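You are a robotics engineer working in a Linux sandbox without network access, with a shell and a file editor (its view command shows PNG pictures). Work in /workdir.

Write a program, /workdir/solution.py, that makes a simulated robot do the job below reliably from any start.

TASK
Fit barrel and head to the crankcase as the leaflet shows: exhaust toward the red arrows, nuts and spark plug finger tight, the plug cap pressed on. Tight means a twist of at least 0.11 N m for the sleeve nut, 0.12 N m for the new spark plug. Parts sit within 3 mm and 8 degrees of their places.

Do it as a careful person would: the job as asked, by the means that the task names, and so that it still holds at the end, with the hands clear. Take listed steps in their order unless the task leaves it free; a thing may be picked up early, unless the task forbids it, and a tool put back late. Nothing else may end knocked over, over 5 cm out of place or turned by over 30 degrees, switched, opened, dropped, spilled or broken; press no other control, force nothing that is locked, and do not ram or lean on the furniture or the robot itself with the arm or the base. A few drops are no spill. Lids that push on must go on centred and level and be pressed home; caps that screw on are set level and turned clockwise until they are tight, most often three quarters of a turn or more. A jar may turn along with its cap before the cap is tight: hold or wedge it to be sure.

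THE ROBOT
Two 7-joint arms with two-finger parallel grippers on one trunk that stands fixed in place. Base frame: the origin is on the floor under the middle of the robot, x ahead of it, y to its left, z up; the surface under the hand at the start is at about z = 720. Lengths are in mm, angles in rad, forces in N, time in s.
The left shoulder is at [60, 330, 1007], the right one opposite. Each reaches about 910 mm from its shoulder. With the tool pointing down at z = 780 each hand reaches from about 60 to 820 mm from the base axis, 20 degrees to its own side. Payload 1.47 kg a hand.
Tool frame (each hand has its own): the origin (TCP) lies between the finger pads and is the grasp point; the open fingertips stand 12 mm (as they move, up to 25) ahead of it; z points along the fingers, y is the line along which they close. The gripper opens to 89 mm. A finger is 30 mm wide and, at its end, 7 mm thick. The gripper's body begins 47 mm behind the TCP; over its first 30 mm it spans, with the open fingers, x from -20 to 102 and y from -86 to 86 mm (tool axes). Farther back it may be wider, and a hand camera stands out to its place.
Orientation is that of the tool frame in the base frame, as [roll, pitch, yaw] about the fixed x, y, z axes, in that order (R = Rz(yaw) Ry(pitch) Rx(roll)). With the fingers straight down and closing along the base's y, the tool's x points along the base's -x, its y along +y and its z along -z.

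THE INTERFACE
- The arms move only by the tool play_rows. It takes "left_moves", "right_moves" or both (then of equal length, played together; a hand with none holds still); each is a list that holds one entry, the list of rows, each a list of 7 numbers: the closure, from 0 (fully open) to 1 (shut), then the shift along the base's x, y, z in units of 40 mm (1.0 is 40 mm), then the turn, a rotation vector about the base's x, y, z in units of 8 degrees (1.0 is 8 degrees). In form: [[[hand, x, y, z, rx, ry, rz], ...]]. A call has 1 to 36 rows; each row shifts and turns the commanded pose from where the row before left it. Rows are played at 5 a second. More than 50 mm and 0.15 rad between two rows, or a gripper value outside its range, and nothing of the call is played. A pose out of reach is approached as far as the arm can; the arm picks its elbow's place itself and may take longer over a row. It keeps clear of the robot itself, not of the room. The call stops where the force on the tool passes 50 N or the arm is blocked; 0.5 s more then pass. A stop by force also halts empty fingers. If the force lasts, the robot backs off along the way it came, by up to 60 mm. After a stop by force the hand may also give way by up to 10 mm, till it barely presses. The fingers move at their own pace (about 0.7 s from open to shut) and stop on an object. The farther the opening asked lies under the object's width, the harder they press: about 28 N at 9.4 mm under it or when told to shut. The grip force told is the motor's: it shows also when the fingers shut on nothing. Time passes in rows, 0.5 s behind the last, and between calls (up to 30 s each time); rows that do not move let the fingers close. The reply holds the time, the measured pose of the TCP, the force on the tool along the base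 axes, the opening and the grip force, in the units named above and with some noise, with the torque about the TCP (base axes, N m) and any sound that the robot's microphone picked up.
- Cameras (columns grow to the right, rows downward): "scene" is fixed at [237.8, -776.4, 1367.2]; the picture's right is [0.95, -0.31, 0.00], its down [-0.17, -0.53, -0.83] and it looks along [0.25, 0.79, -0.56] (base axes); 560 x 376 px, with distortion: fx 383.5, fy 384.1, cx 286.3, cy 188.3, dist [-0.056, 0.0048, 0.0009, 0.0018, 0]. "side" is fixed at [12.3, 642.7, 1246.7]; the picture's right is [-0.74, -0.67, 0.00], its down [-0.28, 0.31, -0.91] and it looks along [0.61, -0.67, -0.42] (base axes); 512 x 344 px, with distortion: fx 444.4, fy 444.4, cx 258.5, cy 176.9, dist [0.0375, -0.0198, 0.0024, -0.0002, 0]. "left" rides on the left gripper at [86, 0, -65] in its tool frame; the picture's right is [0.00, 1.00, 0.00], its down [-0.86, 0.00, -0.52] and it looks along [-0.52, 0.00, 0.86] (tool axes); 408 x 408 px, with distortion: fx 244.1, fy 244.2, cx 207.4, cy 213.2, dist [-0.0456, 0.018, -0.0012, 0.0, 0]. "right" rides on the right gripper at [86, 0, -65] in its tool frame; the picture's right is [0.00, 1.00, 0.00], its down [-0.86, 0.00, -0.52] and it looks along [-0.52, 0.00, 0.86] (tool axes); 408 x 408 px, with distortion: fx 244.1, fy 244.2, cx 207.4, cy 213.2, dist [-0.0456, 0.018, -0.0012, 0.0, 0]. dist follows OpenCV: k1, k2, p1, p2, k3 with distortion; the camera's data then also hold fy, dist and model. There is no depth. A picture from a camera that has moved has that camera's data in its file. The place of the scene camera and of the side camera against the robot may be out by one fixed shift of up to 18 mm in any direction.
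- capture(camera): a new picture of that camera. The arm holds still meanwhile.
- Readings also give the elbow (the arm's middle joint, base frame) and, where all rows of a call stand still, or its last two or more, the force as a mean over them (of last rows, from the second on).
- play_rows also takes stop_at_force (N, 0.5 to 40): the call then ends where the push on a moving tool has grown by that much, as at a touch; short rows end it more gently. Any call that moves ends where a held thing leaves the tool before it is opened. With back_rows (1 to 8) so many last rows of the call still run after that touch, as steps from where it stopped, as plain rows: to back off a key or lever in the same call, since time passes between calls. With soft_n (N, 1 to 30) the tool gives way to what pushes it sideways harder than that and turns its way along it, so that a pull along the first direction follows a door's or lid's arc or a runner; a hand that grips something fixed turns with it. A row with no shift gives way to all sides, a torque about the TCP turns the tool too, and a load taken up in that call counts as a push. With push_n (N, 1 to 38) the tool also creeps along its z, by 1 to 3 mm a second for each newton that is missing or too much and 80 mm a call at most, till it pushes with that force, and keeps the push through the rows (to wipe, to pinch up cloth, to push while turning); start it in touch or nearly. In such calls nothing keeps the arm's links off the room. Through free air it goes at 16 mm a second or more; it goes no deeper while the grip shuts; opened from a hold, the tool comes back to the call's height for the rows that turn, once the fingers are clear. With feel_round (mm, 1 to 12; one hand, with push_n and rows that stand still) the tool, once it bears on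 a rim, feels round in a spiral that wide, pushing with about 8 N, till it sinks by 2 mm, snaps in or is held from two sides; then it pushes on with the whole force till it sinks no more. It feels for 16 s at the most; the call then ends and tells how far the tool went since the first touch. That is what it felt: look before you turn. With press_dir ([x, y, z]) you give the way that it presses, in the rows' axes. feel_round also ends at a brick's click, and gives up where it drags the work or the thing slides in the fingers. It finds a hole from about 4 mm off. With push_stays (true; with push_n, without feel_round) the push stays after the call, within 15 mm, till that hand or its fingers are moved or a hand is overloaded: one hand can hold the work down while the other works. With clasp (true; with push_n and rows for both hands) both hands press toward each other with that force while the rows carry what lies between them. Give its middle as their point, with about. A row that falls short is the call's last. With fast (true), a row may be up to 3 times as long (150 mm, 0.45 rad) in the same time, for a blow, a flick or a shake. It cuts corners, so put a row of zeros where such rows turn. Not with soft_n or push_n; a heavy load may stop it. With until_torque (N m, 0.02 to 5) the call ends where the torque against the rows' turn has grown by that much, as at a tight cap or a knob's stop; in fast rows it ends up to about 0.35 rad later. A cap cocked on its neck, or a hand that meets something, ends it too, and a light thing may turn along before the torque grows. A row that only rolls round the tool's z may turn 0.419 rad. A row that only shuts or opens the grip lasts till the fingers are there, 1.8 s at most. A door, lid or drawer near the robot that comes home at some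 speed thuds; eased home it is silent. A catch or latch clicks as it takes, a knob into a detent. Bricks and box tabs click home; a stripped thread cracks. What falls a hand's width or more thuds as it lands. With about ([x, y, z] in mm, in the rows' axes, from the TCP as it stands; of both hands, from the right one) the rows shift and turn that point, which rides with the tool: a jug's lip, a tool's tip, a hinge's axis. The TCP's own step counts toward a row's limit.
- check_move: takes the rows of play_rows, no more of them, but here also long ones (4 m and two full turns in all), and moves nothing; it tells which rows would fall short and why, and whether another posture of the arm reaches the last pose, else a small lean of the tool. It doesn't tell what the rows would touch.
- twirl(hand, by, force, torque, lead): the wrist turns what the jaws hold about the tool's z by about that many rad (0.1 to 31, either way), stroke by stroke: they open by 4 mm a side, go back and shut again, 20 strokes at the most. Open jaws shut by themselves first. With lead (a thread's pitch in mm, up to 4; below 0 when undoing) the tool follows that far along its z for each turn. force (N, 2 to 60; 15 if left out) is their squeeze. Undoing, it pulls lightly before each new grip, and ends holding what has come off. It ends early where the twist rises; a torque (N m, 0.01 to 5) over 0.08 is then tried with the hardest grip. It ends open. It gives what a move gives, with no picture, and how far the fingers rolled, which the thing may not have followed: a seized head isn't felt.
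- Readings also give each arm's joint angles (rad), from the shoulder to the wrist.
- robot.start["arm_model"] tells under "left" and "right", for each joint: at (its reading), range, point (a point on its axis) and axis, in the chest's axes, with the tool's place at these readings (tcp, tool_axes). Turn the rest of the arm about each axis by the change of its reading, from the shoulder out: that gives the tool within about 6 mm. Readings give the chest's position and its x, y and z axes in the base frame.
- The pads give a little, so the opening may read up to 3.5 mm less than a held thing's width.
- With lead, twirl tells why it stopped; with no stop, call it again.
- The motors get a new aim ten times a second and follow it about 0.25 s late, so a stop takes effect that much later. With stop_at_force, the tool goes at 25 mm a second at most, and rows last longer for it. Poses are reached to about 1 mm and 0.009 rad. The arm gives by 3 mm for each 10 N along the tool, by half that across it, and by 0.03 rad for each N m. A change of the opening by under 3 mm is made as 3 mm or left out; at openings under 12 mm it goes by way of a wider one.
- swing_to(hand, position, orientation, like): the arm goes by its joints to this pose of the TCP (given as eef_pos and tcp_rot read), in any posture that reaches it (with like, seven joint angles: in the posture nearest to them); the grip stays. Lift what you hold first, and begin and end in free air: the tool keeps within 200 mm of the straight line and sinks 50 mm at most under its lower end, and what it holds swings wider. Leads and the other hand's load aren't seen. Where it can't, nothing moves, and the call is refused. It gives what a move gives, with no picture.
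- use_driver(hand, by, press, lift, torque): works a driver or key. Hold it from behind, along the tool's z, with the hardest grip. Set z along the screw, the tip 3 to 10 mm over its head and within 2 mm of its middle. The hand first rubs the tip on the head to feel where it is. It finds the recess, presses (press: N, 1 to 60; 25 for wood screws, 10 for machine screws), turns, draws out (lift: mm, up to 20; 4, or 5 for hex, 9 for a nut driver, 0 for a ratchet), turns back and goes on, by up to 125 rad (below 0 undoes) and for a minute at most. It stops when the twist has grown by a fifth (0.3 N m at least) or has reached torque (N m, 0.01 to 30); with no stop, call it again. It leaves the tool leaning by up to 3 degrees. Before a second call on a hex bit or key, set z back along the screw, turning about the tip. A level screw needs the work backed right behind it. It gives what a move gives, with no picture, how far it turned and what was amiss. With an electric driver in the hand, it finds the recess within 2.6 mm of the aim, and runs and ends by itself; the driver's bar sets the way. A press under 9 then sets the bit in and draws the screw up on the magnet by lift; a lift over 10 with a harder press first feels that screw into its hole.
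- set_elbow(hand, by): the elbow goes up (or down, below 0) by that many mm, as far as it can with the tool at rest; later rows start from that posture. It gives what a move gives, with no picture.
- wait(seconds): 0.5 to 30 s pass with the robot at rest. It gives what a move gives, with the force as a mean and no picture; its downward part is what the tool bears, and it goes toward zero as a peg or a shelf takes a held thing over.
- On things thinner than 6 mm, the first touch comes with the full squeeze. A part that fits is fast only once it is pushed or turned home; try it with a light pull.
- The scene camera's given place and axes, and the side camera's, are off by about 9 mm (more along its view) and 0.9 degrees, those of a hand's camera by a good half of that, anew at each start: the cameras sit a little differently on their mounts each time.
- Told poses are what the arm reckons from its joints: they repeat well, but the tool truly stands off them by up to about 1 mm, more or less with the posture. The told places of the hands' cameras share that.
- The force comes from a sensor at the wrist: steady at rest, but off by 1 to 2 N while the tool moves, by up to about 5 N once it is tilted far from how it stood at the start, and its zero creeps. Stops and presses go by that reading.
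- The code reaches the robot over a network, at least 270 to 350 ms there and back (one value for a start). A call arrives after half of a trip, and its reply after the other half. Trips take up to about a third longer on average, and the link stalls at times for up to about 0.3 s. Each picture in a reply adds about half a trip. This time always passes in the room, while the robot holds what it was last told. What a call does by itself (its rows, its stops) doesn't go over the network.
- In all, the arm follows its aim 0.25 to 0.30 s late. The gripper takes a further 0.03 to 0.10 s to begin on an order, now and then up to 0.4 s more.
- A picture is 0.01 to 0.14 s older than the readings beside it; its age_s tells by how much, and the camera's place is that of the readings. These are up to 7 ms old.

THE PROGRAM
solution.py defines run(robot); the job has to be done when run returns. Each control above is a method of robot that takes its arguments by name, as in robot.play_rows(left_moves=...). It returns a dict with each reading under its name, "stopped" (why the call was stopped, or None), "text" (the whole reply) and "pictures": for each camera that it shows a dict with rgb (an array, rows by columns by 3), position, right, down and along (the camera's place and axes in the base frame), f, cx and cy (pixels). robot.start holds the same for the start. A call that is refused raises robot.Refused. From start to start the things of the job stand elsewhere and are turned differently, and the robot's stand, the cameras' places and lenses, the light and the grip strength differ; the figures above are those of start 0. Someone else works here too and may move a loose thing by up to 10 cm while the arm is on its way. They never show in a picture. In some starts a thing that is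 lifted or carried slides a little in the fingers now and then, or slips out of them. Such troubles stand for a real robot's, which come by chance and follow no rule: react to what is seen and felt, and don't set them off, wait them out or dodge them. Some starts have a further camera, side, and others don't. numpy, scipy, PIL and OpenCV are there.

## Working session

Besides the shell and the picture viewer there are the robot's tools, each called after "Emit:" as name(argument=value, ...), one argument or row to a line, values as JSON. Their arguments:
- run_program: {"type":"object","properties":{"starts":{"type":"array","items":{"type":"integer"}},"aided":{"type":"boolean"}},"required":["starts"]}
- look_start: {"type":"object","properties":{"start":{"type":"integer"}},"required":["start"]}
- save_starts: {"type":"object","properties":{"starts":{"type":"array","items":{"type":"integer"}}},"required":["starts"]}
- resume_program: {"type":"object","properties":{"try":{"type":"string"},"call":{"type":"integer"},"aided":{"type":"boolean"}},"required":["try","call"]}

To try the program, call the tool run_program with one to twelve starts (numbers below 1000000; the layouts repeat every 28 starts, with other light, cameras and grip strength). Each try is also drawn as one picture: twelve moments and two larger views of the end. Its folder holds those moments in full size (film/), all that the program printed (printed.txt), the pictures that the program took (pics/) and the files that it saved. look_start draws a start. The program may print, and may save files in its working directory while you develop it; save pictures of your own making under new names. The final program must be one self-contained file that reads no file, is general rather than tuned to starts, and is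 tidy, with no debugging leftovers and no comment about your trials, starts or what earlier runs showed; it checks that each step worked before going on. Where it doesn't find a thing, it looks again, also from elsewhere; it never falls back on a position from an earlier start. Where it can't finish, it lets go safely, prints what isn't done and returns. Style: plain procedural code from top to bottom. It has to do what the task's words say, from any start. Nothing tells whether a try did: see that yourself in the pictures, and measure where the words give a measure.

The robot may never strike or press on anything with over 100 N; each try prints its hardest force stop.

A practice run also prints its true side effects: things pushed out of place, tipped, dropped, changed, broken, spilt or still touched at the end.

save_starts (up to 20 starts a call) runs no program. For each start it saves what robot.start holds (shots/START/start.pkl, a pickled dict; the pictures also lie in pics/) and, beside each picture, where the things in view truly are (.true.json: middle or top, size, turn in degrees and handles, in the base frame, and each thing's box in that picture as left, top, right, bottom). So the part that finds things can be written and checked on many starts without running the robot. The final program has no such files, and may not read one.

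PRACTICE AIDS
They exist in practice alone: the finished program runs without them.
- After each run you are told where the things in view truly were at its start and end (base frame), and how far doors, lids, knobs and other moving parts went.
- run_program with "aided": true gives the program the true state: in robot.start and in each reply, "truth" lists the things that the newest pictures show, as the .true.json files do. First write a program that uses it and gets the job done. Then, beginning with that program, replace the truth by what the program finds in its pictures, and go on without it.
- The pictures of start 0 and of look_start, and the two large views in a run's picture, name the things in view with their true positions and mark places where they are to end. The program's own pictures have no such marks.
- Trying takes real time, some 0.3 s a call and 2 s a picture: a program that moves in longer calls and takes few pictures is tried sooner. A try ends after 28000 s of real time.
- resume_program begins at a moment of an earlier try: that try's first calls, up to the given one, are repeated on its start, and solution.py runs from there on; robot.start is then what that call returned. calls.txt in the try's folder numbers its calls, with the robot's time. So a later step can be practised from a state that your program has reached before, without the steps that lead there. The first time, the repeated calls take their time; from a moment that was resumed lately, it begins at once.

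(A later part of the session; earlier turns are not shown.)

```bash
cd /workdir && cat src/c_plan.py src/d_find.py src/y_main.py
```

```text
# ---------------------------------------------------------------- planning

RISE = 24.
SIGHT = [(-0.35, 0, 0.94), (-0.1, 0, 1), (-0.62, 0, 0.78), (-0.3, 0.35, 0.9), (-0.3, -0.35, 0.9)]


def options(p, R, cost, balls, lifts, without=None, least=0.5, hands=HANDS, near=False):
    """Of these tool poses, those that a hand reaches with room to spare at each lift: (cost, hand, index, posture).

    The posture is that at the last lift. After a trouble the order is shuffled a little, to try something else."""
    blocks, found = obstacles(without), []
    gap, clear = np.full((len(p), len(balls)), 40.), np.arange(len(p))
    for lift in lifts:
        places = p[clear, None] + lift * UP + balls[:, :3] @ R[clear].transpose(0, 2, 1)
        gap[clear] = np.minimum(gap[clear], gaps(places, balls[:, 3], blocks))
        clear = np.flatnonzero(gap.min(1) >= least)
        if not len(clear):
            return []
    cost = cost + (np.maximum(10 - gap[:, balls[:, 3] > 0], 0) / 6).max(1) ** 2 + np.maximum(3 - gap.min(1), 0) / 4
    for hand in hands:
        some = clear[np.linalg.norm(p[clear] - 270 * R[clear, :, 2] - shoulder(hand), axis=1) < 740]
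        some = some[np.argsort(cost[some])[:260]]
        if not len(some):
            continue
        around = np.vstack([blocks, other_arm(hand, W['home'][other(hand)])])
        first, short = inverse(hand, p[some] + lifts[-1] * UP, R[some])
        last, shorter = inverse(hand, p[some] + lifts[0] * UP, R[some], first)
        good = (short < 0.5) & (shorter < 0.5) & (hand_gap(p[some] + lifts[-1] * UP, R[some], balls, around) > least)
        total = cost[some] + W['dice'].uniform(0, 0.01 + W['shuffle'], len(some)) + 0.5 * (hand != W['busy'])
        total += near * np.abs(first - joints(hand)).max(1) / 3
        for q in (first, last):
            good &= usable(hand, q) & (arm_gap(hand, q, around) > 5)
            total += strain(hand, q)[0] / 2 + 4 * np.maximum(1 - q[:, 3], 0) + 2 * np.maximum(0.15 - q[:, 5], 0)
        found += [(total[k], hand, some[k], first[k]) for k in np.flatnonzero(good)]
    return sorted(found, key=lambda option: option[0])


def go(hand, q, p, R, width=None):
    """Parks the other arm and brings this one to a planned pose, with the jaws at this width."""
    park(other(hand))
    W['busy'] = hand
    if width is not None and width < opening(hand) - 2:
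        jaws(hand, width)
    travel(hand, q, p, R)
    if width is not None and width > opening(hand) + 2:
        jaws(hand, width)


def in_clear_view(places, target, blocks, skip=22.):
    """Whether the lines from these places to the target pass all blocks."""
    reach = np.linalg.norm(places - target, axis=1)[:, None]
    steps = skip + (reach - skip) * np.linspace(0, 1, 24) ** 1.5
    return gaps(target + steps[..., None] * unit(places - target)[:, None], np.zeros(24), blocks).min(1) > 3


def look_at(target, towards, distance, without=None, hands=HANDS, rays=SIGHT):
    """Takes a picture of the target from about this direction and distance, along one of these rays (tool frame)."""
    R = np.array([tool(yaw, tilt) for yaw in range(0, 360, 15) for tilt in (0, 14, 28, 42, 56)])
    way = np.concatenate([R @ ray for ray in unit(np.array(rays))])
    cost = (np.degrees(np.arccos(np.clip(-way @ unit(np.array(towards)), -1, 1))) / 9) ** 2
    cost += np.repeat(np.arange(len(rays)) / 4, len(R))
    R, places = np.tile(R, (len(rays), 1, 1)), target - distance * way
    keep = in_clear_view(places, target, obstacles(without, False)) & (cost < 40)
    p, R = (places - R @ CAMERA)[keep], R[keep]
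    found = options(p, R, cost[keep], hand_balls(OPEN), [0], least=14, hands=hands, near=True) if keep.any() else []
    if not found:
        raise Trouble('no pose from which to look at %s' % np.round(target))
    _, hand, k, q = found[0]
    go(hand, q, p[k], R[k], OPEN)
    return look(hand)


def pinch(spot, yaw, tilt, depth, width):
    """The tool pose whose fingers reach that deep below a spot, with the spot midway across the pads."""
    R, slope, side = tool(yaw, tilt), np.tan(np.radians(np.abs(tilt))) + 1e-9, np.where(np.less(tilt, 0), -1., 1.)
    middle = (np.minimum(depth / slope, 30 * np.hypot(1, slope) - depth * slope) - depth * slope) / 2
    corner = tip(width) * R[..., 2] - 15 * side[..., None] * R[..., 0]
    return spot - np.multiply.outer(depth, UP) - (side * middle)[..., None] * turn(UP, yaw)[..., 0] - corner, R


def wall_grip(top, yaw, tilt, side):
    """The tool pose with one finger in the barrel's bore and one on the fins at that side."""
    t, depth = np.radians(tilt), 24 - 0.6 * tilt
    back = -15 * np.cos(t) - (depth + 15 * np.sin(t)) * np.tan(t)
    front = min(15 * np.cos(t), depth / np.tan(t + 1e-6))
    inside = np.sqrt(23.4 ** 2 - ((front - back) / 2) ** 2)
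    R = tool(yaw, tilt)
    return top + turn(UP, yaw) @ [-(back + front) / 2, side * (inside + 45) / 2, -depth] - R @ [0, 0, tip(45 - inside)], R


def grips(part):
    """Groups of ways to take a part so that it can be fitted at once: (width, opening, [(p, R, cost)])."""
    p, R, name, kind = part['p'], part['R'], part['kind'], KINDS[part['kind']]
    width, yaw, ways = kind['width'], heading(R[:, 0]), []
    raised = p[2] - kind['rest'] > ground(p) + 6
    if name.endswith('gasket'):
        for quarter in range(4):
            for tilt in (0, 8, 15, 22):
                Rt = tool(yaw + 90 * quarter, tilt)
                ways.append((p - Rt @ [0, 0, tip(width) - 6], Rt, abs(tilt - 8) / 10) if raised
                            else (*pinch(p, yaw + 90 * quarter, tilt, 1, width), tilt))
        return [(width, OPEN, ways)]
    if name == 'barrel':
        return [(width, 42, [(*wall_grip(p, yaw + 90 * quarter, tilt, side), tilt / 4 + quarter % 2)
                             for quarter in range(4) for side in (1, -1) for tilt in (0, 6, 10, 14, 18)])]
    if name == 'head':
        return [(width, OPEN, [(*pinch(p + 24.4 * UP, yaw + half, tilt, 9.4, width), tilt / 6)
                               for half in (0, 180) for tilt in (0, 6, 10, 14, 18)])]
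    if name == 'washer':
        for yaw in range(0, 360, 15):
            for tilt in (0, 6, 10, 14, 18, 23):
                Rt = tool(yaw, tilt)
                ways.append((p - Rt @ [-min(tilt, 10), 0, tip(width) - 3], Rt, tilt / 8) if raised
                            else (*pinch(p, yaw, tilt, 1, width), tilt))
        return [(width, 28, ways)]
    axis = R[:, 2]
    for yaw in range(0, 360, 15) if abs(axis[2]) > 0.95 else (heading(axis), heading(-axis)):
        for tilt in range(0, 61, 5):
            lean = np.degrees(np.arccos(np.clip(-tool(yaw, tilt)[:, 2] @ axis, -1, 1)))
            for less in (0, 1.2, 2.4) if lean < 58 else ():
                ways.append((*pinch(p + kind['hold'] * axis, yaw, tilt, kind['rest'] - 0.7 - less, width),
                             less + (max(lean - 42, 0) / 10) ** 2 + (max(tilt - 45, 0) / 10) ** 2))
    return [(width, width + spare, [(a, b, c + (14 - spare) / 3) for a, b, c in ways]) for spare in (14, 7) if ways]


def rough_grips(part):
    """Groups of ways to take a nut, the plug or the cap so as to lay it down better; bred to fit into tight places."""
    p, axis, kind, dice = part['p'], part['R'][:, 2], KINDS[part['kind']], W['dice']
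    half, thick, blocks, groups = kind['box'][1][2], 2 * kind['radius'], obstacles(part), []
    length, deepest = 2 * half * np.hypot(*axis[:2]), min(kind['rest'], 9) - 0.8
    for skew in range(-180, 180, 15):
        along, across = abs(np.sin(np.radians(skew))), abs(np.cos(np.radians(skew)))
        width = length * along + thick * max(across, abs(axis[2]))
        awkward = (1 - abs(axis[2])) * (5 * along * across + 2 * along) * length / 34
        balls = np.vstack([hand_balls(min(width + 9, OPEN)), hand_balls(width)[:35]])
        far = 0.7 * half * (along < 0.3)
        low, high = np.array([[-7, -20, -28, 2, -10, -5, -far * (part['kind'] != 'plug')], [7, 65, 28, deepest, 10, 5, far]])
        genes = np.vstack([dice.uniform(low, high, (60, 7)), [[0, tilt, 0, deepest, 0, 0, 0] for tilt in (0, 15, 30, 45)]])
        for spread in (0.15, 0.1, 0.07, 0.05, 0.03, 0):
            wide, tilt, lean, depth, aside, over, slide = genes.T
            yaw = heading(axis) + skew + wide
            forth, left = np.moveaxis(turn(UP, yaw), 2, 0)[:2]
            spot = p + np.outer(slide - 9.8 * (part['kind'] == 'plug' and along < 0.3), axis)
            aside = aside * np.clip(1 - np.abs(tilt) / 25, 0, 1)
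            place, R = pinch(spot + aside[:, None] * forth + over[:, None] * left, yaw, tilt, depth, width)
            roll = Rotation.from_rotvec(forth * np.radians(lean)[:, None]).as_matrix()
            place, R = spot + np.einsum('nij,nj->ni', roll, place - spot), roll @ R
            cost = awkward + (np.abs([wide / 7, (tilt - 15) / 25, lean / 9, aside / 6, over / 2.5, slide / 7]).sum(0)
                              + (deepest - depth) / 1.5)
            gap = np.minimum(hand_gap(place, R, balls, blocks), hand_gap(place + RISE * UP, R, balls, blocks))
            wrist = np.min([np.linalg.norm(place - 270 * R[..., 2] - shoulder(hand), axis=1) for hand in HANDS], 0)
            best = np.argsort(cost + 3 * np.maximum(0.6 - gap, 0) + np.maximum(wrist - 690, 0) / 5)[:10]
            if gap[best].max() < -160 * spread:
                break
            genes = np.vstack([genes[best], np.clip(np.repeat(genes[best], 5, 0)
                                                    + dice.normal(0, spread, (50, 7)) * (high - low), low, high)])
        groups.append((width, min(width + 9, OPEN), list(zip(place[best], R[best], cost[best]))))
    return groups


def ground(p):
    """The height of the board, or beside it of the bench."""
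    x, y, _ = (p - at(-30, 0, 0)) @ W['engine'][1]
    return BOARD if abs(x) < 165 and abs(y) < 390 else BENCH


def grip_options(part, groups, room):
    """The grips that can be made, best first."""
    found = []
    for width, wide, ways in groups:
        p, R, cost = map(np.array, zip(*ways))
        rise = {'barrel': 36, 'head': 30}.get(part['kind'], RISE)
        balls = np.vstack([hand_balls(wide), hand_balls(width)])
        found += [dict(cost=total, hand=hand, p=p[k], R=R[k], q=q, width=width, opening=wide, rise=rise)
                  for total, hand, k, q in options(p, R, cost, balls, [0, 8, rise], part, room)]
    return sorted(found, key=lambda grip: grip['cost'])


def in_tool(p, R, part):
    """A part's pose in the frame of the tool at p, R."""
    return dict(kind=part['kind'], p=R.T @ (part['p'] - p), R=R.T @ part['R'])


def seat_options(hand, held, place, had):
    """Tool poses that bring a held part to where it is let go on the engine; had: the part's axes before."""
    name, kind = held['kind'], KINDS[held['kind']]
    yaws = np.arange(0., 360, 360 / {'barrel': 1, 'head': 2, 'base gasket': 4, 'head gasket': 4}.get(name, 24))
    R = W['exhaust'] @ turn(UP, yaws) @ held['R'].T
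    cost = np.zeros(len(R))
    if name.endswith('gasket'):
        cost = 4. * (np.einsum('nij,ij->n', R @ held['R'], had) < 2)
    p = [place[0], place[1], kind['low']] - R @ held['p']
    rise = kind['entry'] - kind['low'] + 14
    balls = hand_balls(min(kind['width'] + 8, OPEN))
    return [dict(cost=total, p=p[k] + rise * UP, R=R[k], q=q)
            for total, _, k, q in options(p, R, cost, balls, np.linspace(0, rise, 5), None, 0.3, [hand])]


def best_grip(part, groups, room, onward):
    """The grip that is best together with the poses that onward(hand, held) offers for the held part, or None."""
    best, least, tried = None, np.inf, set()
    for grip in grip_options(part, groups, room):
        held = in_tool(grip['p'], grip['R'], part)
        axes = held['R'] if part['kind'] == 'barrel' else held['R'][:, 2]
        key = (grip['hand'], *np.round(axes.ravel() * 20))
        if grip['cost'] > least - 0.5 or len(tried) > (8 if best else 80):
            break
        if key not in tried:
            tried.add(key)
            for option in onward(grip['hand'], held)[:1]:
                if grip['cost'] + option['cost'] < least:
                    best, least = grip, grip['cost'] + option['cost']
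    return best


def plan_fitting(part, place):
    """The best grip with which a hand can take the part straight to its place, if there is one."""
    return best_grip(part, grips(part), 0.3, lambda hand, held: seat_options(hand, held, place, part['R']))


def laying_options(hand, held, place, width):
    """Tool poses that lay a held part on a free spot of the board from which it is easy to take to its place."""
    kind, ways = KINDS[held['kind']], []
    fitter = shoulder(min(HANDS, key=lambda side: abs(np.linalg.norm((place - shoulder(side))[:2]) - 480)))
    spots = np.array([at(x, y, BOARD) for x in (-150, -115, -70, -20, 25) for y in range(-345, 346, 46)])
    blocks = obstacles()
    room = gaps(spots[:, None], np.zeros(1), blocks[blocks[:, 8] > BOARD + 1] * [1, 1, 1, 1, 1, 1, 1, 0, 1], 150)[:, 0]
    spare = room - np.linalg.norm(np.abs(kind['box']).max(0)[:2] if 'radius' not in kind else kind['box'][1][2])
    turns = [tool(yaw, tilt) for yaw in range(0, 360, 20) for tilt in (0, 15, 30, 45)]
    if 'radius' not in kind:
        turns = turn(UP, np.arange(0., 360, 30)) @ held['R'].T
    for spot, free in zip(spots[spare > 5], spare[spare > 5]):
        outward = (spot - fitter) * [1, 1, 0]
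        for R in turns:
            axis = R @ held['R'][:, 2]
            cost = abs(np.linalg.norm(outward) - 560) / 120 + max(60 - free, 0) / 15
            height = kind['rest']
            if 'radius' in kind:
                off = np.degrees(np.arccos(np.clip(-unit(axis * [1, 1, 0]) @ unit(outward), -1, 1)))
                cost += (off / 40) ** 2 + 4 * abs(axis[2]) + 50 * (abs(axis[2]) > 0.8)
                height = kind['box'][1][2] * abs(axis[2]) + kind['rest'] * np.hypot(*axis[:2])
            ways.append((spot + (height + 3) * UP - R @ held['p'], R, cost))
    if not ways:
        return []
    p, R, cost = map(np.array, zip(*sorted(ways, key=lambda way: way[2])[:1500]))
    return [dict(cost=total, p=p[k] + 25 * UP, R=R[k], q=q)
            for total, _, k, q in options(p, R, cost, hand_balls(min(width + 12, OPEN)), [0, 25], None, 0, [hand])]


def plan_shifting(part, place):
    """The best grip with which a hand can lay a part that lies awkwardly somewhere better."""
    kind = KINDS[part['kind']]
    for least in (0.3, 0.3, -1, -2.5):
        grip = best_grip(part, rough_grips(part) if 'radius' in kind else grips(part), least,
                         lambda hand, held: laying_options(hand, held, place, kind['width']))
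        if grip:
            return grip
    raise Trouble('no way to take the %s' % part['kind'])


def plan_strokes(spot, width, depth):
    """How to turn an upright hexagon whose top is at spot when it is home: hand, tilt, first yaw, sweep, posture."""
    balls = hand_balls(1.155 * width + 7)
    for tilt, sweep in ((0, 240), (0, 120), (10, 120), (18, 120), (26, 120), (16, 60), (24, 60), (32, 60)):
        yaws = np.arange(-240, 241, 20)
        p, R = map(np.array, zip(*[pinch(spot, yaw, tilt, depth, width) for yaw in yaws]))
        found, plans = options(p, R, 0. * yaws, balls, [0, 8, 30]), []
        for hand in HANDS:
            reached = {k: (cost, q) for cost, side, k, q in found if side == hand}
            for first in reached:
                arc = [reached.get(first - k) for k in range(sweep // 20 + 2)]
                if all(arc) and np.abs(np.diff([q for _, q in arc], axis=0)).max() < 1:
                    plans.append((np.mean([cost for cost, _ in arc]), hand, tilt, yaws[first], sweep, arc[0][1]))
        if plans:
            return min(plans, key=lambda plan: plan[0])[1:]
    raise Trouble('no hand reaches the place to turn it')


# ----------------------------------------------------------- finding things

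def grid(middle, half_x, half_y, cell):
    """Points of a level plane; rows run along y."""
    x, y = np.meshgrid(np.arange(-half_x, half_x + cell / 2, cell), np.arange(-half_y, half_y + cell / 2, cell))
    return middle + np.stack([x, y, 0 * x], -1)


def plan_view(view, kind, points):
    """A channel of a picture, laid out on a grid of points, and which of them are in sight."""
    pixels = project(view, points).astype(np.float32)
    return cv2.remap(channel(view, kind), pixels, None, cv2.INTER_LINEAR), in_sight(view, pixels)


def search(views, shape, kind, points, yaws, count=3, blur=0.8):
    """The poses on a grid in which a flat shape lies best on the pictures' edges: (score, p, R), best first."""
    cell, slopes, cover = points[0, 1, 0] - points[0, 0, 0], 0, 0
    for view in views:
        image, seen = plan_view(view, kind, points)
        slope = np.array(np.gradient(cv2.GaussianBlur(image, None, blur))[::-1])
        slopes, cover = slopes - seen * slope / (np.hypot(*slope) + 5 / (1 + blur)), cover + seen
    slopes, reach = np.float32(slopes / np.maximum(cover, 1) ** 0.8), int(np.hypot(*shape[:, :2].T).max() / cell) + 1
    scores = []
    for R in turn(UP, np.array(yaws, float)):
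        column, row = np.round(shape[:, :3] @ R.T / cell).astype(int).T[:2] + reach
        stamps = np.zeros((2, 2 * reach + 1, 2 * reach + 1), np.float32)
        np.add.at(stamps, (slice(None), row, column), (shape[:, 3:6] @ R.T).T[:2] / len(shape))
        scores.append(sum(cv2.filter2D(slope, -1, stamp, borderType=cv2.BORDER_CONSTANT)
                          for slope, stamp in zip(slopes, stamps)))
    best, found = np.max(scores, 0), []
    for _ in range(count):
        row, column = np.unravel_index(best.argmax(), best.shape)
        found.append((best[row, column], points[row, column], turn(UP, yaws[np.argmax([s[row, column] for s in scores])])))
        cv2.circle(best, (int(column), int(row)), max(reach // 2, 2), -1, -1)
    return found


def place_engine(p, R):
    W['engine'] = (np.array([p[0], p[1], 0.]), R)
    W['fixtures'] = fixtures()
    W['built'].update({'stud %d' % k: block(at(*stud), 4, 4, STUD_TOP, DECK, 4) for k, stud in enumerate(STUDS)},
                      piston=block(at(0, 0, 0), 23, 23, 873.5, corner=23))


def spot_engine():
    """Finds the crankcase's green plate roughly; while the pictures leave a doubt, takes more from high up."""
    views = [as_view(picture, name if name in HANDS else None) for name, picture in W['now']['pictures'].items()]
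    room, votes = grid(np.array([550., 50., PLATE]), 400, 600, 4), []
    for hand, x, y in ((None, 0, 0), ('left', 400, 100), ('right', 400, -100), ('left', 330, 300), ('right', 330, 0)):
        if hand:
            p, R = np.array([x, y, 1060.]), tool(180 - y / 8)
            go(hand, inverse(hand, p[None], R[None])[0][0], p, R)
            views = [look(hand)]
        votes += [(max(score - 0.3, 1e-3) * (2 if view['hand'] else 1), p)
                  for view in views for score, p, _ in search([view], PLATE_EDGE, 'green', room, [-5, 0, 5], 2, 2.5)]
        weights, places = map(np.array, zip(*votes))
        agree = np.linalg.norm(places[:, None] - places, axis=2) < 55
        support = agree @ weights
        best = agree[support.argmax()]
        if support.max() > 0.4 + 1.5 * support[~best].max(initial=0):
            return np.average(places[best], 0, weights[best]), np.eye(3)
    raise Trouble('the crankcase was not found')


def calibrate(hand):
    """Measures how the hand's camera sits, by the fingers against the board, and the board's colour in its pictures."""
    side, found = np.sign(shoulder(hand)[1]), []
    spots = [at(-30, y, BOARD) for y in (-270, -200, -130, 130 * side, 250 * side, -300)]
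    for spot in sorted(spots, key=lambda spot: np.linalg.norm(spot - shoulder(hand)) > 780):
        try:
            view = look_at(spot, UP, 235, hands=[hand], rays=[(-0.75, 0, 0.66)])
        except Trouble:
            continue
        pixels = project(view, grid(at(-30, 0, BOARD), 140, 360, 8))
        colours = np.array([sample(view['rgb'][..., k], pixels[in_sight(view, pixels)]) for k in range(3)]).T
        W['wood'][hand] = np.float32(np.median(colours / colours.mean(1, keepdims=True).clip(1), 0))
        found.append(mount_from_fingers(view))
        if sum(max(score - 0.75, 0) for _, _, score in found) > 0.25:
            break
    if not found or max(score for _, _, score in found) < 0.6:
        raise Trouble('the %s camera could not be measured' % hand)
    places, axes, scores = map(np.array, zip(*found))
    W['mount'][hand] = (np.average(places, 0, scores ** 20), Rotation.from_matrix(axes).mean(scores ** 20).as_matrix())


def find_engine():
    """Finds the crankcase, and the side of it that the red arrows mark; returns the pictures taken of it."""
    place_engine(*spot_engine())
    W['unseen'] = [block(at(-30, 0, 0), 190, 420, 825), block(at(0, 0, 0), 60, 60, 950)]
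    for hand in HANDS:
        calibrate(hand)
    views = []
    for towards in ((-0.4, 0, 1), (0, 0.5, 1), (0, -0.5, 1), (0.3, 0, 1)):
        views.append(look_at(at(0, 0, STUD_TOP + 5), towards, 160))
        _, p, R = search(views, PLATE_EDGE, 'green', grid(at(0, 0, PLATE), 150, 160, 2), range(-12, 13, 3), 1)[0]
        p, R, score = fit(views, PLATE_BODY, 'green', p, R)
        sides = [min(np.percentile([plan_view(view, 'red', p + grid([-62, y, 0], 12, 16, 1.5) @ side.T)[0]
                                    for view in views], 97) for y in (-50, 50))
                 for side in R @ turn(UP, [0, 90, 180, 270])]
        if score > 0.55 and max(sides) > 15 + 2 * np.median(sides).clip(0):
            place_engine(p, R)
            W['unseen'] = [block(at(-30, 240, 0), 190, 180, 825)]
            W['exhaust'] = R @ turn(UP, 90 * np.argmax(sides))
            return views
    raise Trouble('the plate with the red arrows was not found')


def begin(robot):
    W.clear()
    W.update(robot=robot, now=robot.start, dice=np.random.default_rng(0), shuffle=0., busy=None, held=None, loose=[],
             unseen=[], leaflet=160., built={}, mount={}, wood={}, asked=dict.fromkeys(HANDS, OPEN),
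             fixtures={'bench': block([0, 0], 2000, 2000, 950, R=np.eye(3)),
                       'beyond': block([1100, 0], 500, 2000, 1200, R=np.eye(3))})
    learn_arms(robot.start)
    W['home'] = {hand: inverse(hand, shoulder(hand)[None] * [1, 1.7, 1] + [190, 0, 90],
                               tool(40 * np.sign(shoulder(hand)[1]))[None])[0][0] for hand in HANDS}
```

```bash
cd /workdir && for f in dv wrap build x_survey off mock t_plan lay; do echo "## $f"; cut -c1-400 dev/$f.py; done; cat /tmp/m.py; python dev/lay.py
```

```text
## dv
import pickle,time,glob,os
for f in sorted(glob.glob('/workdir/src/[a-y]_*.py')): exec(compile(open(f).read(),f,'exec'))
np.set_printoptions(precision=2,suppress=True,linewidth=170)
W.update(mount={},wood={})
def old_views(run,names,h,fix=(0,0,0)):
    P=pickle.load(open('/workdir/runs/%s/pics.pkl'%run,'rb'));out=[]
    off=np.load('/workdir/dev/off0_%s.npy'%h)
    for n in names:
        pic,W['now']=P[n];v=as_view(pic,h)
        if h not in W['mount']:
            v['place']=v['place']+v['axes']@(off[:3]+fix);v['axes']=v['axes']@Rotation.from_rotvec(off[3:]).as_matrix();hide_fingers(v)
        out.append(v)
    return out
def drawn(v,items=(),sc=3,crop=None,g=0.7,kind=None,label=''):
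    im=(255*(v['rgb'][:,:,::-1]/255)**g).astype(np.uint8) if kind is None else cv2.cvtColor(np.clip(128+2*channel(v,kind),0,255).astype(np.uint8),cv2.COLOR_GRAY2BGR)
    im=cv2.resize(im,None,fx=sc,fy=sc,interpolation=cv2.INTER_CUBIC)
    for shape,p,R in items:
        pts,nn=edge_points(v,shape,p,R);uv=project(v,pts@R.T+p);ok=in_sight(v,uv)
        for (a,b),o in zip((uv+.5)*sc-.5,ok):
            if abs(a)<1e4 and abs(b)<1e4: cv2.circle(im,(int(round(a)),int(round(b))),1,(0,0,255) if o else (255,0,0),-1)
    if crop:
        u,w=project(v,items[0][1]) if len(crop)==1 else crop[1:];r=int(crop[0]*sc)
        im=cv2.getRectSubPix(im,(2*r,2*r),(int(u*sc),int(w*sc)))
    cv2.putText(im,label,(4,16),0,0.5,(0,255,255),1)
    return im
def sheet(ims,cols,out='/tmp/a.png'):
    ims=list(ims);H=max(i.shape[0] for i in ims);Wd=max(i.shape[1] for i in ims)
    ims=[cv2.copyMakeBorder(i,0,H-i.shape[0],0,Wd-i.shape[1],0) for i in ims]
    while len(ims)%cols: ims.append(np.zeros_like(ims[0]))
    cv2.imwrite(out,np.vstack([np.hstack(ims[i:i+cols]) for i in range(0,len(ims),cols)]))
def lying(yaw): return turn(UP,yaw)@turn([0,1,0],90)@turn(UP,30)
def ortho(v,c,yaw,hx,hy,sc=10,grid=5):
    xs,ys=np.meshgrid(np.arange(-hx,hx,1/sc),np.arange(hy,-hy,-1/sc));P=np.stack([xs,ys,0*xs],-1)@turn(UP,yaw).T+c;uv=project(v,P).astype(np.float32)
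    im=cv2.remap((255*(v['rgb'][:,:,::-1]/255)**.7).astype(np.uint8),uv[...,0],uv[...,1],cv2.INTER_CUBIC)
    if grid:
        for x in np.arange(-hx//grid*grid,hx,grid):
            for y in np.arange(-hy//grid*grid,hy,grid): cv2.circle(im,(int((x+hx)*sc),int((hy-y)*sc)),2 if x==0 or y==0 else 1,(255,255,0),-1)
    return im
def load(run):
    """views of a logged run, by call number"""
    d=glob.glob('/workdir/runs/%s*'%run if '_' not in run else '/workdir/runs/%s'%run)[0];D=pickle.load(open(d+'/views.pkl','rb'));W['mount'],W['wood']=D['mount'],D['wood'];out={}
    files=sorted([f for f in glob.glob(d+'/pics/*.png') if not os.path.basename(f).startswith('000')],key=lambda f:int(os.path.basename(f).split('_')[0]))
    for v,f in zip(D['views'],files[-len(D['views']):] if len(files)>len(D['views'])+1 else files):
        v['rgb']=cv2.imread(f)[:,:,::-1].astype(np.float32);v['hidden']=np.zeros(v['rgb'].shape[:2],np.uint8)
        if v['hand']:
            if v['hand'] in W['mount']: mount(v,*W['mount'][v['hand']])
            hide_fingers(v)
        out[v['call']]=v
        if v.get('engine'): W['engine']=v['engine']
    return out
## wrap


# ======================================================== development logging
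import pickle, sys, time, traceback, os
np.set_printoptions(precision=1, suppress=True, linewidth=200)
LOG = dict(views=[], calls=0, t0=time.process_time())
def log(*a):
    with open('log.txt', 'a') as f:
        print('%4d %6.1f' % (LOG['calls'], W['now'].get('clock', 0)), *[('%.2f' % x if isinstance(x, (float, np.floating)) else x) for x in a], file=f)
def where(n=3):
    return '<'.join(f.name for f in reversed(traceback.extract_stack()[:-2]) if f.name not in ('call', '_call', 'play', 'move', 'must_move', 'wrapped', '<listcomp>', '<lambda>', '<genexpr>'))[:70].split('<run')[0]
def state():
    return {k: v for k, v in W.items() if k not in ('robot', 'now')}
_look = look
def look(camera):
    v = _look(camera); LOG['calls'] += 1
    LOG['views'].append(dict({k: x for k, x in v.items() if k not in ('rgb', 'hidden')}, call=LOG['calls'], camera=camera, where=where(),
                             held=pickle.loads(pickle.dumps(W['held'])), engine=W.get('engine')))
    v['call'] = LOG['calls']
    pickle.dump(dict(views=LOG['views'], mount=W['mount'], wood=W['wood']), open('views.pkl', 'wb'))
    log('look', camera, where())
    return v
_call = call
def call(name, **k):
    LOG['calls'] += 1
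    try:
        s = _call(name, **k)
    except Trouble as e:
        log('REFUSED', str(e)[:200]); raise
    h = k.get('hand') or ('left' if 'left_moves' in k else 'right'); r = W['now']
    extra = [l for l in r['text'].split('\n') if l.lower().startswith(('sound', 'heard', 'micro'))]
    log('.', name[:5], h[0], pose(h)[0], 'F', np.array(r[h + '_contact_force']), 'w', opening(h), r[h + '_grip_force'], where(), (s or '')[:90], *extra)
    if 'sound' in r or extra: log('SOUND', r.get('sound'), extra)
    return s
_fit = fit
def fit(views, shape, kind, p, R, *a, **k):
    out = _fit(views, shape, kind, p, R, *a, **k)
    if 'mount_from' not in where() and not LOG.get('quiet'):
        log('fit', kind, len(views), out[0], 'moved', out[0] - p, np.degrees(rotvec(out[1] @ R.T)), 'score', float(out[2]), where())
    return out
_mff = mount_from_fingers
def mount_from_fingers(v):
    out = _mff(v); log('mount', out[0], float(out[2])); return out
def Trouble_init(self, *a):
    Exception.__init__(self, *a); log('TROUBLE', *a, where())
Trouble.__init__ = Trouble_init
def checkpoint(name):
    os.makedirs('cp', exist_ok=True); pickle.dump(state(), open('cp/%03d.pkl' % LOG['calls'], 'wb')); log('CHECKPOINT', name, 'cpu %.0f' % (time.process_time() - LOG['t0']))
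## build
import sys,glob
s=''.join(open(f).read() for f in sorted(glob.glob('/workdir/src/[a-z]_*.py')))
for f in sys.argv[1:]: s+='\n'+open('/workdir/dev/%s.py'%f).read()
compile(s,'solution.py','exec');open('/workdir/solution.py','w').write(s);print(len(s.split('\n')),'lines')
## x_survey
TAB={0: ([543.0, -25.0], [('cylinder barrel', [404.0, 154.0, 773.0], -66.0, 0.0), ('finned head', [493.0, 290.0, 751.0], -90.0, 0.0), ('sleeve nut', [389.0, -192.0, 739.0], -153.0, 90.0), ('sleeve nut', [516.0, -165.0, 739.0], -55.0, 90.0), ('sleeve nut', [528.0, -404.0, 739.0], 65.0, 90.0), ('sleeve nut', [641.0, -124.0, 739.0], -85.0, 90.0), ('new spark plug', [646.0, 70.0, 742.0], 164.0, 90.0),
def build(name,k,place):
    if name=='barrel': W['built'].update(barrel=block(place,45,45,BARREL_TOP,corner=16),exhaust=block(at(-57,0,0),14,13,880,830))
    if name=='head': W['built'].update(head=block(place,45,45,930.6,corner=10),boss=block(place,13.7,13.7,940.2,corner=13.7))
    if name=='nut': W['built']['nut %d'%k]=block(place,8,8,952.5,corner=8)
    if name=='plug': W['built'].update(hexagon=block(place,12,12,957.2,corner=12),plug=block(place,6,6,995.5,corner=6))
NAMES={'cylinder barrel':'barrel','finned head':'head','sleeve nut':'nut','new spark plug':'plug','plug cap':'cap','washer':'washer','base gasket':'base gasket','head gasket':'head gasket'}
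def true_part(name,c,yaw,tilt):
    k=NAMES[name];p=np.array(c,float);R=turn(UP,yaw+90)
    if k=='barrel': p=p+R@[12.3,0,0];p[2]+=41.7
    elif k=='head': p[2]-=19
    elif k=='washer': p[2]+=.6
    elif 'gasket' in k: p[2]+=.5
    else:
        R=turn(UP,yaw+(0 if k=='plug' else 90))@turn([0,1,0],tilt)@turn(UP,30)
        if tilt==90 and k=='plug': p[2]+=.5
    return dict(kind=k,p=p,R=R)

def run(robot):
    begin(robot);t=robot.start['truth'];t=t['things'] if isinstance(t,dict) else t
    key=[a for a in t if a['name'] in('cylinder barrel','finned head','sleeve nut','plug cap')]
    L=min(TAB,key=lambda k:sum(min(np.linalg.norm(np.subtract(a['centre'],b[1])) for b in TAB[k][1]) for a in key))
    views=find_engine();print(L,W['engine'][0][:2]-TAB[L][0],heading(W['engine'][1][:,0]),heading(W['exhaust'][:,0]),[round(v,2) for v in W['wood']['left']],W['now']['clock'])
    for x,y,z in ((-30,270,830),(125,70,745),(125,-70,745),(-30,-270,745),(-120,-30,745)):
        try: look_at(at(x,y,z),UP,1060-z)
        except Trouble as e: print(e)
    W['unseen']=[]
    W['loose']=[true_part(*b) for b in TAB[L][1]];n=0
    for part in sorted(W['loose'],key=lambda p:p['p'][1]):
        try:
            if part['kind']=='nut':
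                n+=1
                if n%2: continue
                for s in (1,-1): look_at(part['p'],UP+s*0.9*part['R'][:,2],150,part)
            else: look_at(part['p']+(20*UP if part['kind']=='head' else 0),UP,190,part)
        except Trouble as e: print(e)
    print(W['now']['clock'],time.process_time()-LOG['t0'])
## off
def build(name,k,place):
    if name=='barrel': W['built'].update(barrel=block(place,45,45,BARREL_TOP,corner=16),exhaust=block(at(-57,0,0),14,13,880,830))
    if name=='head': W['built'].update(head=block(place,45,45,930.6,corner=10),boss=block(place,13.7,13.7,940.2,corner=13.7))
    if name=='nut': W['built']['nut %d'%k]=block(place,8,8,952.5,corner=8)
    if name=='plug': W['built'].update(hexagon=block(place,12,12,957.2,corner=12),plug=block(place,6,6,995.5,corner=6))
NAMES={'cylinder barrel':'barrel','finned head':'head','sleeve nut':'nut','new spark plug':'plug','plug cap':'cap','washer':'washer','base gasket':'base gasket','head gasket':'head gasket'}
def true_part(name,c,yaw,tilt):
    k=NAMES[name];p=np.array(c,float);R=turn(UP,yaw+90)
    if k=='barrel': p=p+R@[12.3,0,0];p[2]+=41.7
    elif k=='head': p[2]-=19
    elif k=='washer': p[2]+=.6
    elif 'gasket' in k: p[2]+=.5
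    else:
        R=turn(UP,yaw+(0 if k=='plug' else 90))@turn([0,1,0],tilt)@turn(UP,30)
        if tilt==90 and k=='plug': p[2]+=.5
    return dict(kind=k,p=p,R=R)
def world(L):
    T=lay.layouts()[L];c=lay.centre(T);st=pickle.load(open('/workdir/shots/%d/start.pkl'%L,'rb'));learn_arms(st);W['now']=dict(st)
    W.update(engine=(np.array([*c,0.]),np.eye(3)),exhaust=np.eye(3),dice=np.random.default_rng(0),shuffle=0,busy='left',held=None,unseen=[],leaflet={1:179,2:179,3:179,8:179,9:179,10:172,14:179,16:179,24:179,21:168}.get(L,162));W['fixtures']=fixtures()
    W['built']={'stud %d'%k:block(at(*s),3.5,3.5,938,800,3.5) for k,s in enumerate(STUDS)};W['built']['piston']=block(at(0,0,0),23,23,873.5,corner=23)
    W['home']={h:inverse(h,np.array([shoulder(h)*[1,1.7,1]+[190,0,90]]),tool(40*np.sign(shoulder(h)[1]))[None])[0][0] for h in HANDS}
    W['loose']=[true_part(t['name'],t['c'],t['yaw'],t['tilt']) for t in T if t['name'] in NAMES]
## mock
"""kinematic stand-in for the robot: moves as told, pictures are blank"""
import numpy as np,pickle
class Mock:
    class Refused(Exception): pass
    def __init__(s,G,start):
        s.G=G;s.start=pickle.load(open('/workdir/shots/%d/start.pkl'%start,'rb'));s.r=dict(s.start);s.r['stopped']=None;s.r['text']='';s.n=0
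    def put(s,h,q,p,R):
        s.r=dict(s.r);s.r[h+'_joint angles']=q.tolist();s.r[h+'_eef_pos']=p.tolist();s.r[h+'_tcp_rot']=s.G['Rotation'].from_matrix(R).as_euler('xyz').tolist();s.r['clock']+=2
    def swing_to(s,hand,position,orientation,like):
        G=s.G;p=np.array(position);R=G['Rotation'].from_euler('xyz',orientation).as_matrix();q,e=G['inverse'](hand,p[None],R[None],np.array(like),30)
        if e[0]>2: raise s.Refused('reach')
        s.put(hand,q[0],p,R);return s.r
    def play_rows(s,left_moves=None,right_moves=None,**k):
        G=s.G;h='left' if left_moves else 'right';rows=np.array((left_moves or right_moves)[0]);p,R=G['pose'](h);q=G['joints'](h)
        for r in rows:
            roll=np.linalg.norm(np.cross(r[4:],R[:,2]))<.02
            if np.linalg.norm(r[1:4])>1.25 or np.radians(8*np.linalg.norm(r[4:]))>(.419 if roll else .15): raise s.Refused('row too long')
            p=p+40*r[1:4];R=G['Rotation'].from_rotvec(np.radians(8*r[4:])).as_matrix()@R;q,e=G['inverse'](h,p[None],R[None],q,30);q=q[0]
            if e[0]>2: print('mock: short by',e[0])
        s.put(h,q,p,R);s.r[h+'_gripper_width']=max(88.8*(1-rows[-1,0]),s.width(h));s.r[h+'_grip_force']=25*(s.width(h)>88.8*(1-rows[-1,0]));return s.r
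    def width(s,h): return 0
    def wait(s,seconds): return s.r
    def capture(s,camera): return dict(s.r,pictures={camera:s.start['pictures'][camera]})
## t_plan
exec(open('/workdir/dev/dv.py').read())
import sys;sys.path.insert(0,'/workdir/dev');import lay
exec(open('/workdir/dev/off.py').read())
for L in map(int,sys.argv[1:]):
    world(L);t=time.time();out=[]
    for n,name in enumerate(['base gasket','barrel','head gasket','head']+['washer']*4+['nut']*4+['plug','cap']):
        c=[p for p in W['loose'] if p['kind']==name]
        if not c: out.append(name+':?');build(name,n%4,at(*STUDS[n%4]) if name in('washer','nut') else at(0,0,0));continue
        part=c[0];place=at(*STUDS[n%4]) if name in('washer','nut') else at(0,0,0);s=name[:6]
        for flip in ((0,1) if 'radius' in KINDS[name] else (0,)):
            if flip: part['R']=part['R']@turn([1,0,0],180)
            g=plan_fitting(part,place);tag=''
            if g is None:
                try: g=plan_shifting(part,place);tag='S'
                except Trouble: pass
            s+=' FAIL%s'%np.round(part['p'][:2]-at(0,0,0)[:2]) if g is None else ' %s%s%d/%.0f'%(tag,g['hand'][0],round(np.degrees(np.arccos(np.clip(-g['R'][2,2],-1,1)))),g['cost'])
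        W['loose']=[p for p in W['loose'] if p is not part]
        if name in('nut','plug'):
            try: r=plan_strokes(np.r_[place[:2],952.4 if name=='nut' else 957],*((14,10.5) if name=='nut' else (21,9)));s+=' [%s%d,%d]'%(r[0][0],r[1],r[3])
            except Trouble: s+=' [FAIL]'
        build(name,n%4,place);out+=[s] if 'FAIL' in s or any(int(x.split('/')[1])>8 for x in s.split() if '/' in x) else []
    print(L,'%.0fs'%(time.time()-t),'; '.join(out))
## lay
import re,ast
def layouts():
    L={};k=None
    for l in open('/workdir/truth.txt'):
        if l.startswith('=='): k=int(l.split()[1]);L[k]=[]
        else:
            m=re.match(r'\s+([a-z ]+) (\[.*?\]) (\[.*?\]) (\S+) (\S+) (\[.*\])',l)
            L[k].append(dict(name=m[1],c=ast.literal_eval(m[2]),yaw=float(m[4]),tilt=float(m[5]),z=ast.literal_eval(m[6])))
    return L
def centre(T):
    for n,d in (('crankcase',(0,0)),('base gasket',(70,185)),('head gasket',(70,300))):
        for t in T:
            if t['name']==n: return [t['c'][0]-d[0],t['c'][1]-d[1]]
if __name__=='__main__':
    for k,T in layouts().items():
        cc=centre(T)
        print(k,'CC(%d,%d)'%tuple(cc[:2]),' '.join('%s(%d,%d%s)'%({'cylinder barrel':'B','finned head':'H','sleeve nut':'n','new spark plug':'P','plug cap':'C'}[t['name']],t['c'][0]-cc[0],t['c'][1]-cc[1],'' if (t['tilt'] in(0,90) and t['z'][0]>731) else ',t%d z%d'%(t['tilt'],t['c'][2])) for t in T if t['name'] in('cylinder barrel','finned head','sleeve nut','new spark plug','plug cap')))
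import sys,os;sys.path.insert(0,'/workdir/dev');import mock,lay,numpy as np
os.chdir('/tmp');G={};exec(open('/workdir/solution.py').read(),G);L=lay.layouts()
for s in map(int,sys.argv[1:]):
    r=mock.Mock(G,s);c=np.array([*lay.centre(L[s%28]),740.]);r.start['truth']=[dict(name=t['name'],centre=t['c']) for t in L[s%28]]
    G['mount_from_fingers']=lambda v:(G['CAMERA'],np.array([[0,1,0],[-.86,0,-.52],[-.52,0,.86]]).T,.95)
    G['spot_engine']=lambda:(c+[10,-10,0],np.eye(3));G['fit']=lambda v,s,k,p,R,*a:(c,np.eye(3),.9);G['plan_view']=lambda v,k,pts:(50.*(pts[...,0]<c[0]-70)*(abs(pts[...,1]-c[1])<55),pts[...,0]>0)
    G['search']=lambda *a:[(1,c,np.eye(3))]
    G['run'](r)
0 CC(543,-25) B(-139,179) H(-50,315) n(-154,-167) n(-27,-140) n(-15,-379) n(98,-99) P(103,95) C(-124,63)
1 CC(393,325) B(-82,310) H(-150,17) n(-147,-316) n(153,-21,t180 z737) n(-7,-334) n(40,-156) P(143,-254,t74 z735) C(-96,-319)
2 CC(493,25) B(-67,180) H(-97,300) n(-27,-155) n(115,-36) n(-72,-304) n(-33,-354) P(-103,-98) C(-140,-229)
3 CC(693,-25) B(-67,180) H(-34,354) n(164,-4,t90 z727) n(54,-379) n(-39,-315) n(-131,-210) P(-137,33) C(-59,-131)
4 CC(693,25) B(-140,133) H(-92,339) n(-118,-339) n(-122,-165) n(145,-212,t117 z734) n(-26,-154) P(-135,10) C(-3,-275)
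5 CC(543,75) B(-133,176) H(-130,347) n(-78,-222) n(128,-25) n(121,-228) n(-114,-13) P(32,-140) C(15,-360)
6 CC(493,25) B(-121,176) H(-112,357) n(-61,-319) n(-155,-228) n(-145,-70) n(-125,-122) P(-40,-353) C(57,-388)
7 CC(693,25) B(-67,180) H(-79,361) n(-22,-237) n(-129,71) n(-155,-101) n(-109,-315) P(37,-355) C(-125,-254)
8 CC(493,25) B(-67,180) H(-109,354) n(-130,-138) n(8,-267) n(-163,-182) n(-28,-266) P(-45,-376) C(3,-186)
9 CC(493,-75) B(-97,186) H(-50,315) n(-112,-99) n(147,1,t90 z727) n(-42,-349) n(-111,-219) P(-156,-289) C(-112,-156)
10 CC(593,-25) B(-67,180) H(-113,317) n(141,57,t126 z736) n(98,-3) n(-117,-337) n(-70,-318) P(-144,-226) C(-129,-117)
11 CC(643,-25) B(-78,178) H(-93,352) n(-137,-186) n(73,-348) n(-71,-122) n(-32,-156) P(-104,-12,t106 z744) C(-29,-326)
12 CC(493,25) B(-93,177) H(-134,310) n(-112,22) n(-58,-283) n(-138,-159) n(-111,-327) P(-100,-272) C(105,-19)
13 CC(593,-75) B(-56,228) H(-124,361) n(109,-207) n(-101,-157) n(-159,-14) n(119,-99) P(-55,-353) C(-7,-116)
14 CC(543,75) B(-135,190) H(-32,347) n(9,-271) n(-59,-226) n(153,-106,t90 z727) n(98,-353) P(68,-401,t90 z731) C(22,-344)
15 CC(693,25) B(-86,212) H(-31,365) n(40,-125) n(130,-218) n(70,-382) n(48,-345) P(-141,12) C(-102,-161)
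16 CC(493,25) B(-67,180) H(-70,343) n(112,-136) n(-37,-325) n(4,-383) n(146,-255,t64 z734) P(-154,-76) C(-101,-63)
17 CC(643,-25) B(-98,172) H(-81,317) n(-128,-249) n(-11,-112) n(-55,-353) n(40,-348) P(77,-353) C(-17,-377)
18 CC(593,-25) B(-110,181) H(-50,315) n(-142,-272) n(55,118) n(-46,-376) n(124,-228) P(-95,-214) C(-55,-133)
19 CC(493,25) B(-94,189) H(-57,357) n(-95,-298) n(-34,-218) n(114,-131) n(-105,-173) P(-132,-214) C(-17,-345)
20 CC(643,-75) B(-67,180) H(-132,321) n(105,-90) n(-59,-302) n(-158,-155) n(42,-387) P(-122,-230) C(-29,-268)
21 CC(493,25) B(-67,180) H(-110,370) n(98,-376) n(-130,-332) n(-130,-144) n(142,-68,t126 z736) P(-129,82) C(-159,28)
22 CC(593,-75) B(-67,180) H(-41,295) n(-65,-262) n(-146,92) n(101,-222) n(-93,-301) P(-163,-42) C(-100,-341)
23 CC(493,-75) B(-112,186) H(-44,362) n(126,-279) n(103,7) n(-100,-347) n(-114,-150) P(116,49) C(130,-173)
24 CC(543,-25) B(-118,180) H(-109,345) n(-60,-154) n(-104,-105) n(129,3) n(-83,-363) P(-33,-282) C(-159,-69)
25 CC(493,25) B(-61,227) H(-61,362) n(-1,127) n(59,-399,t90 z727) n(-130,-84) n(-104,-309) P(-157,-15) C(21,-195)
26 CC(593,25) B(-83,175) H(-119,345) n(-39,-202) n(110,52) n(-22,-254) n(-102,-320) P(-102,-268) C(-52,-141)
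27 CC(593,-175) B(-127,188) H(-54,368) n(97,-123) n(-59,-375) n(25,-139) n(54,-359) P(-20,-151) C(-22,-209)
```

Emit:
run_program(
  starts=[1],
  aided=true,
)

```text
start 1: the program crashed; ended at 31 s after 21 calls; force stops 0; side effects: none; picture: runs/022_start1/film.png
truly, at the start (base frame, mm): base gasket middle [463.0, 510.0, 745.0], turned -90.0 degrees; cylinder barrel middle [311.0, 635.0, 773.0], turned 177.0 degrees; head gasket middle [463.0, 625.0, 745.0], turned -90.0 degrees; finned head middle [243.0, 342.0, 751.0], turned 12.0 degrees; washer middle [463.0, 165.0, 743.0], turned -90.0 degrees; washer middle [463.0, 115.0, 743.0], turned -90.0 degrees; washer middle [463.0, 65.0, 743.0], turned -90.0 degrees; washer middle [463.0, 15.0, 743.0], turned -90.0 degrees; sleeve nut middle [246.0, 9.0, 739.0], turned 25.0 degrees; sleeve nut middle [546.0, 304.0, 737.0], turned 2.0 degrees; sleeve nut middle [386.0, -9.0, 739.0], turned 12.0 degrees; sleeve nut middle [433.0, 169.0, 739.0], turned -2.0 degrees; new spark plug middle [536.0, 71.0, 735.0], turned -8.0 degrees; plug cap middle [297.0, 6.0, 742.0], turned 74.0 degrees; leaflet middle [642.0, 515.0, 995.0], turned -90.0 degrees; hammer middle [686.0, 123.0, 861.0], turned -93.0 degrees
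truly, at the end (base frame, mm): base gasket middle [463.0, 510.0, 745.0], turned -90.0 degrees; cylinder barrel middle [311.0, 635.0, 773.0], turned 177.0 degrees; head gasket middle [463.0, 625.0, 745.0], turned -90.0 degrees; finned head middle [243.0, 342.0, 751.0], turned 12.0 degrees; washer middle [463.0, 165.0, 743.0], turned -90.0 degrees; washer middle [463.0, 115.0, 743.0], turned -90.0 degrees; washer middle [463.0, 65.0, 743.0], turned -90.0 degrees; washer middle [463.0, 15.0, 743.0], turned -90.0 degrees; sleeve nut middle [246.0, 9.0, 739.0], turned 25.0 degrees; sleeve nut middle [546.0, 304.0, 737.0], turned 2.0 degrees; sleeve nut middle [386.0, -9.0, 739.0], turned 12.0 degrees; sleeve nut middle [433.0, 169.0, 739.0], turned -2.0 degrees; new spark plug middle [536.0, 71.0, 735.0], turned -8.0 degrees; plug cap middle [297.0, 6.0, 742.0], turned 74.0 degrees; crankcase middle [393.0, 325.0, 835.0], turned -90.0 degrees; engine board middle [363.0, 325.0, 734.0], turned -90.0 degrees
Traceback (most recent call last):
  File "solution.py", line 276, in call
    W['now'] = getattr(W['robot'], name)(**arguments)
               ~~~~~~~~~~~~~~~~~~~~~~~~~^^^^^^^^^^^^^
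Refused: it found no way there; nothing moved

During handling of the above exception, another exception occurred:

Traceback (most recent call last):
  File "solution.py", line 1147, in run
    views=find_engine();print(L,W['engine'][0][:2]-TAB[L][0],heading(W['engine'][1][:,0]),heading(W['exhaust'][:,0]),[round(v,2) for v in W['wood']['left']],W['now']['clock'])
  File "solution.py", line 1052, in find_engine
    views.append(look_at(at(0, 0, STUD_TOP + 5), towards, 160))
                 ~~~~~~~^^^^^^^^^^^^^^^^^^^^^^^^^^^^^^^^^^^^^^
  File "solution.py", line 749, in look_at
    go(hand, q, p[k], R[k], OPEN)
    ~~^^^^^^^^^^^^^^^^^^^^^^^^^^^
  File "solution.py", line 724, in go
    travel(hand, q, p, R)
    ~~~~~~^^^^^^^^^^^^^^^
  File "solution.py", line 391, in travel
    return swing(hand, q, p, R)
  File "solution.py", line 348, in swing
    swing(hand, q, p, R, splits - 1)
    ~~~~~^^^^^^^^^^^^^^^^^^^^^^^^^^^
  File "solution.py", line 348, in swing
    swing(hand, q, p, R, splits - 1)
    ~~~~~^^^^^^^^^^^^^^^^^^^^^^^^^^^
  File "solution.py", line 338, in swing
    stopped = call('swing_to', hand=hand, position=goal.tolist(), like=q.tolist(),
  File "solution.py", line 1102, in call
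    s = _call(name, **k)
  File "solution.py", line 278, in call
    raise Trouble('%s was refused: %s' % (name, refusal))
<run_path>.Trouble: swing_to was refused: it found no way there; nothing moved
```

```bash
cd /workdir; cut -c1-230 runs/022_start1/log.txt; cat runs/022_start1/calls.txt | cut -c1-400 | tail -8
```

```text
   1    2.3 . swing r [ 466.7 -322.  1103.8] F [-0.3  0.4  0.1] w 88.80 0.10 swing<swing<travel<park<go<look_at<calibrate<find_engine 
   2    4.6 . swing r [ 249.1 -560.8 1096.5] F [0.2 0.2 0.3] w 88.80 0.00 swing<swing<travel<park<go<look_at<calibrate<find_engine 
   3    8.0 . swing l [357.1  67.9 859.4] F [-0.3  0.6  0.1] w 88.80 0.00 swing<travel<go<look_at<calibrate<find_engine 
   4    8.0 look left look_at<calibrate<find_engine
   4    8.0 mount [ 91.8  -0.7 -68.4] 1.00
   5    9.9 . swing l [358.6 111.2 875.2] F [-0.3  0.6  0. ] w 88.80 0.20 swing<travel<go<look_at<calibrate<find_engine 
   6   11.0 . swing l [357.  138.2 859.6] F [-0.1  0.8  0.1] w 88.80 0.00 swing<travel<go<look_at<calibrate<find_engine 
   7   11.0 look left look_at<calibrate<find_engine
   7   11.0 mount [ 91.8  -1.  -68.6] 1.00
   8   14.9 . swing l [ 394.2  464.8 1170.5] F [-0.3  0.1 -0.2] w 88.80 0.00 swing<travel<park<go<look_at<calibrate<find_engine 
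   9   16.6 . swing l [ 249.9  561.2 1096.4] F [-0.3  0.1  0. ] w 88.80 0.10 swing<travel<park<go<look_at<calibrate<find_engine 
  10   19.2 . swing r [ 472.9 -321.3 1011. ] F [-0.3  0.   0.3] w 88.80 0.10 swing<swing<travel<go<look_at<calibrate<find_engine 
  11   21.6 . swing r [358.9  54.9 860. ] F [0.  0.4 0.3] w 88.80 0.10 swing<swing<travel<go<look_at<calibrate<find_engine 
  12   21.6 look right look_at<calibrate<find_engine
  12   21.6 mount [ 82.4  -1.3 -65.6] 0.89
  13   23.5 . swing r [357.7  92.3 876. ] F [0.2 0.1 0.5] w 88.80 0.00 swing<travel<go<look_at<calibrate<find_engine 
  14   24.7 . swing r [360.7 125.7 859.3] F [-0.1  0.1  0.4] w 88.80 0.00 swing<travel<go<look_at<calibrate<find_engine 
  15   24.7 look right look_at<calibrate<find_engine
  15   24.7 mount [ 82.2  -1.3 -65.9] 0.96
  16   27.2 . swing r [ 399.1  146.1 1009.1] F [0.3 0.2 0.3] w 88.80 0.10 swing<travel<go<look_at<find_engine 
  17   27.2 TROUBLE swing_to was refused: it found no way there; nothing moved swing<travel<go<look_at<find_engine
  17   27.2 REFUSED swing_to was refused: it found no way there; nothing moved
  18   28.8 . swing r [364.8 241.  994.4] F [-0.3  0.5 -0.1] w 88.80 0.00 swing<swing<travel<go<look_at<find_engine 
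  19   28.8 TROUBLE swing_to was refused: it found no way there; nothing moved swing<swing<travel<go<look_at<find_engine
  19   28.8 REFUSED swing_to was refused: it found no way there; nothing moved
  20   30.2 . swing r [339.3 286.6 989.5] F [0.  0.3 0. ] w 88.80 0.00 swing<swing<swing<travel<go<look_at<find_engine 
  21   30.2 TROUBLE swing_to was refused: it found no way there; nothing moved swing<swing<swing<travel<go<look_at<find_engine
  21   30.2 REFUSED swing_to was refused: it found no way there; nothing moved
11 21.6 s swing_to
12 21.9 s capture
13 23.5 s swing_to
14 24.7 s swing_to
15 25.0 s capture
16 27.2 s swing_to
17 28.8 s swing_to
18 30.2 s swing_to
```

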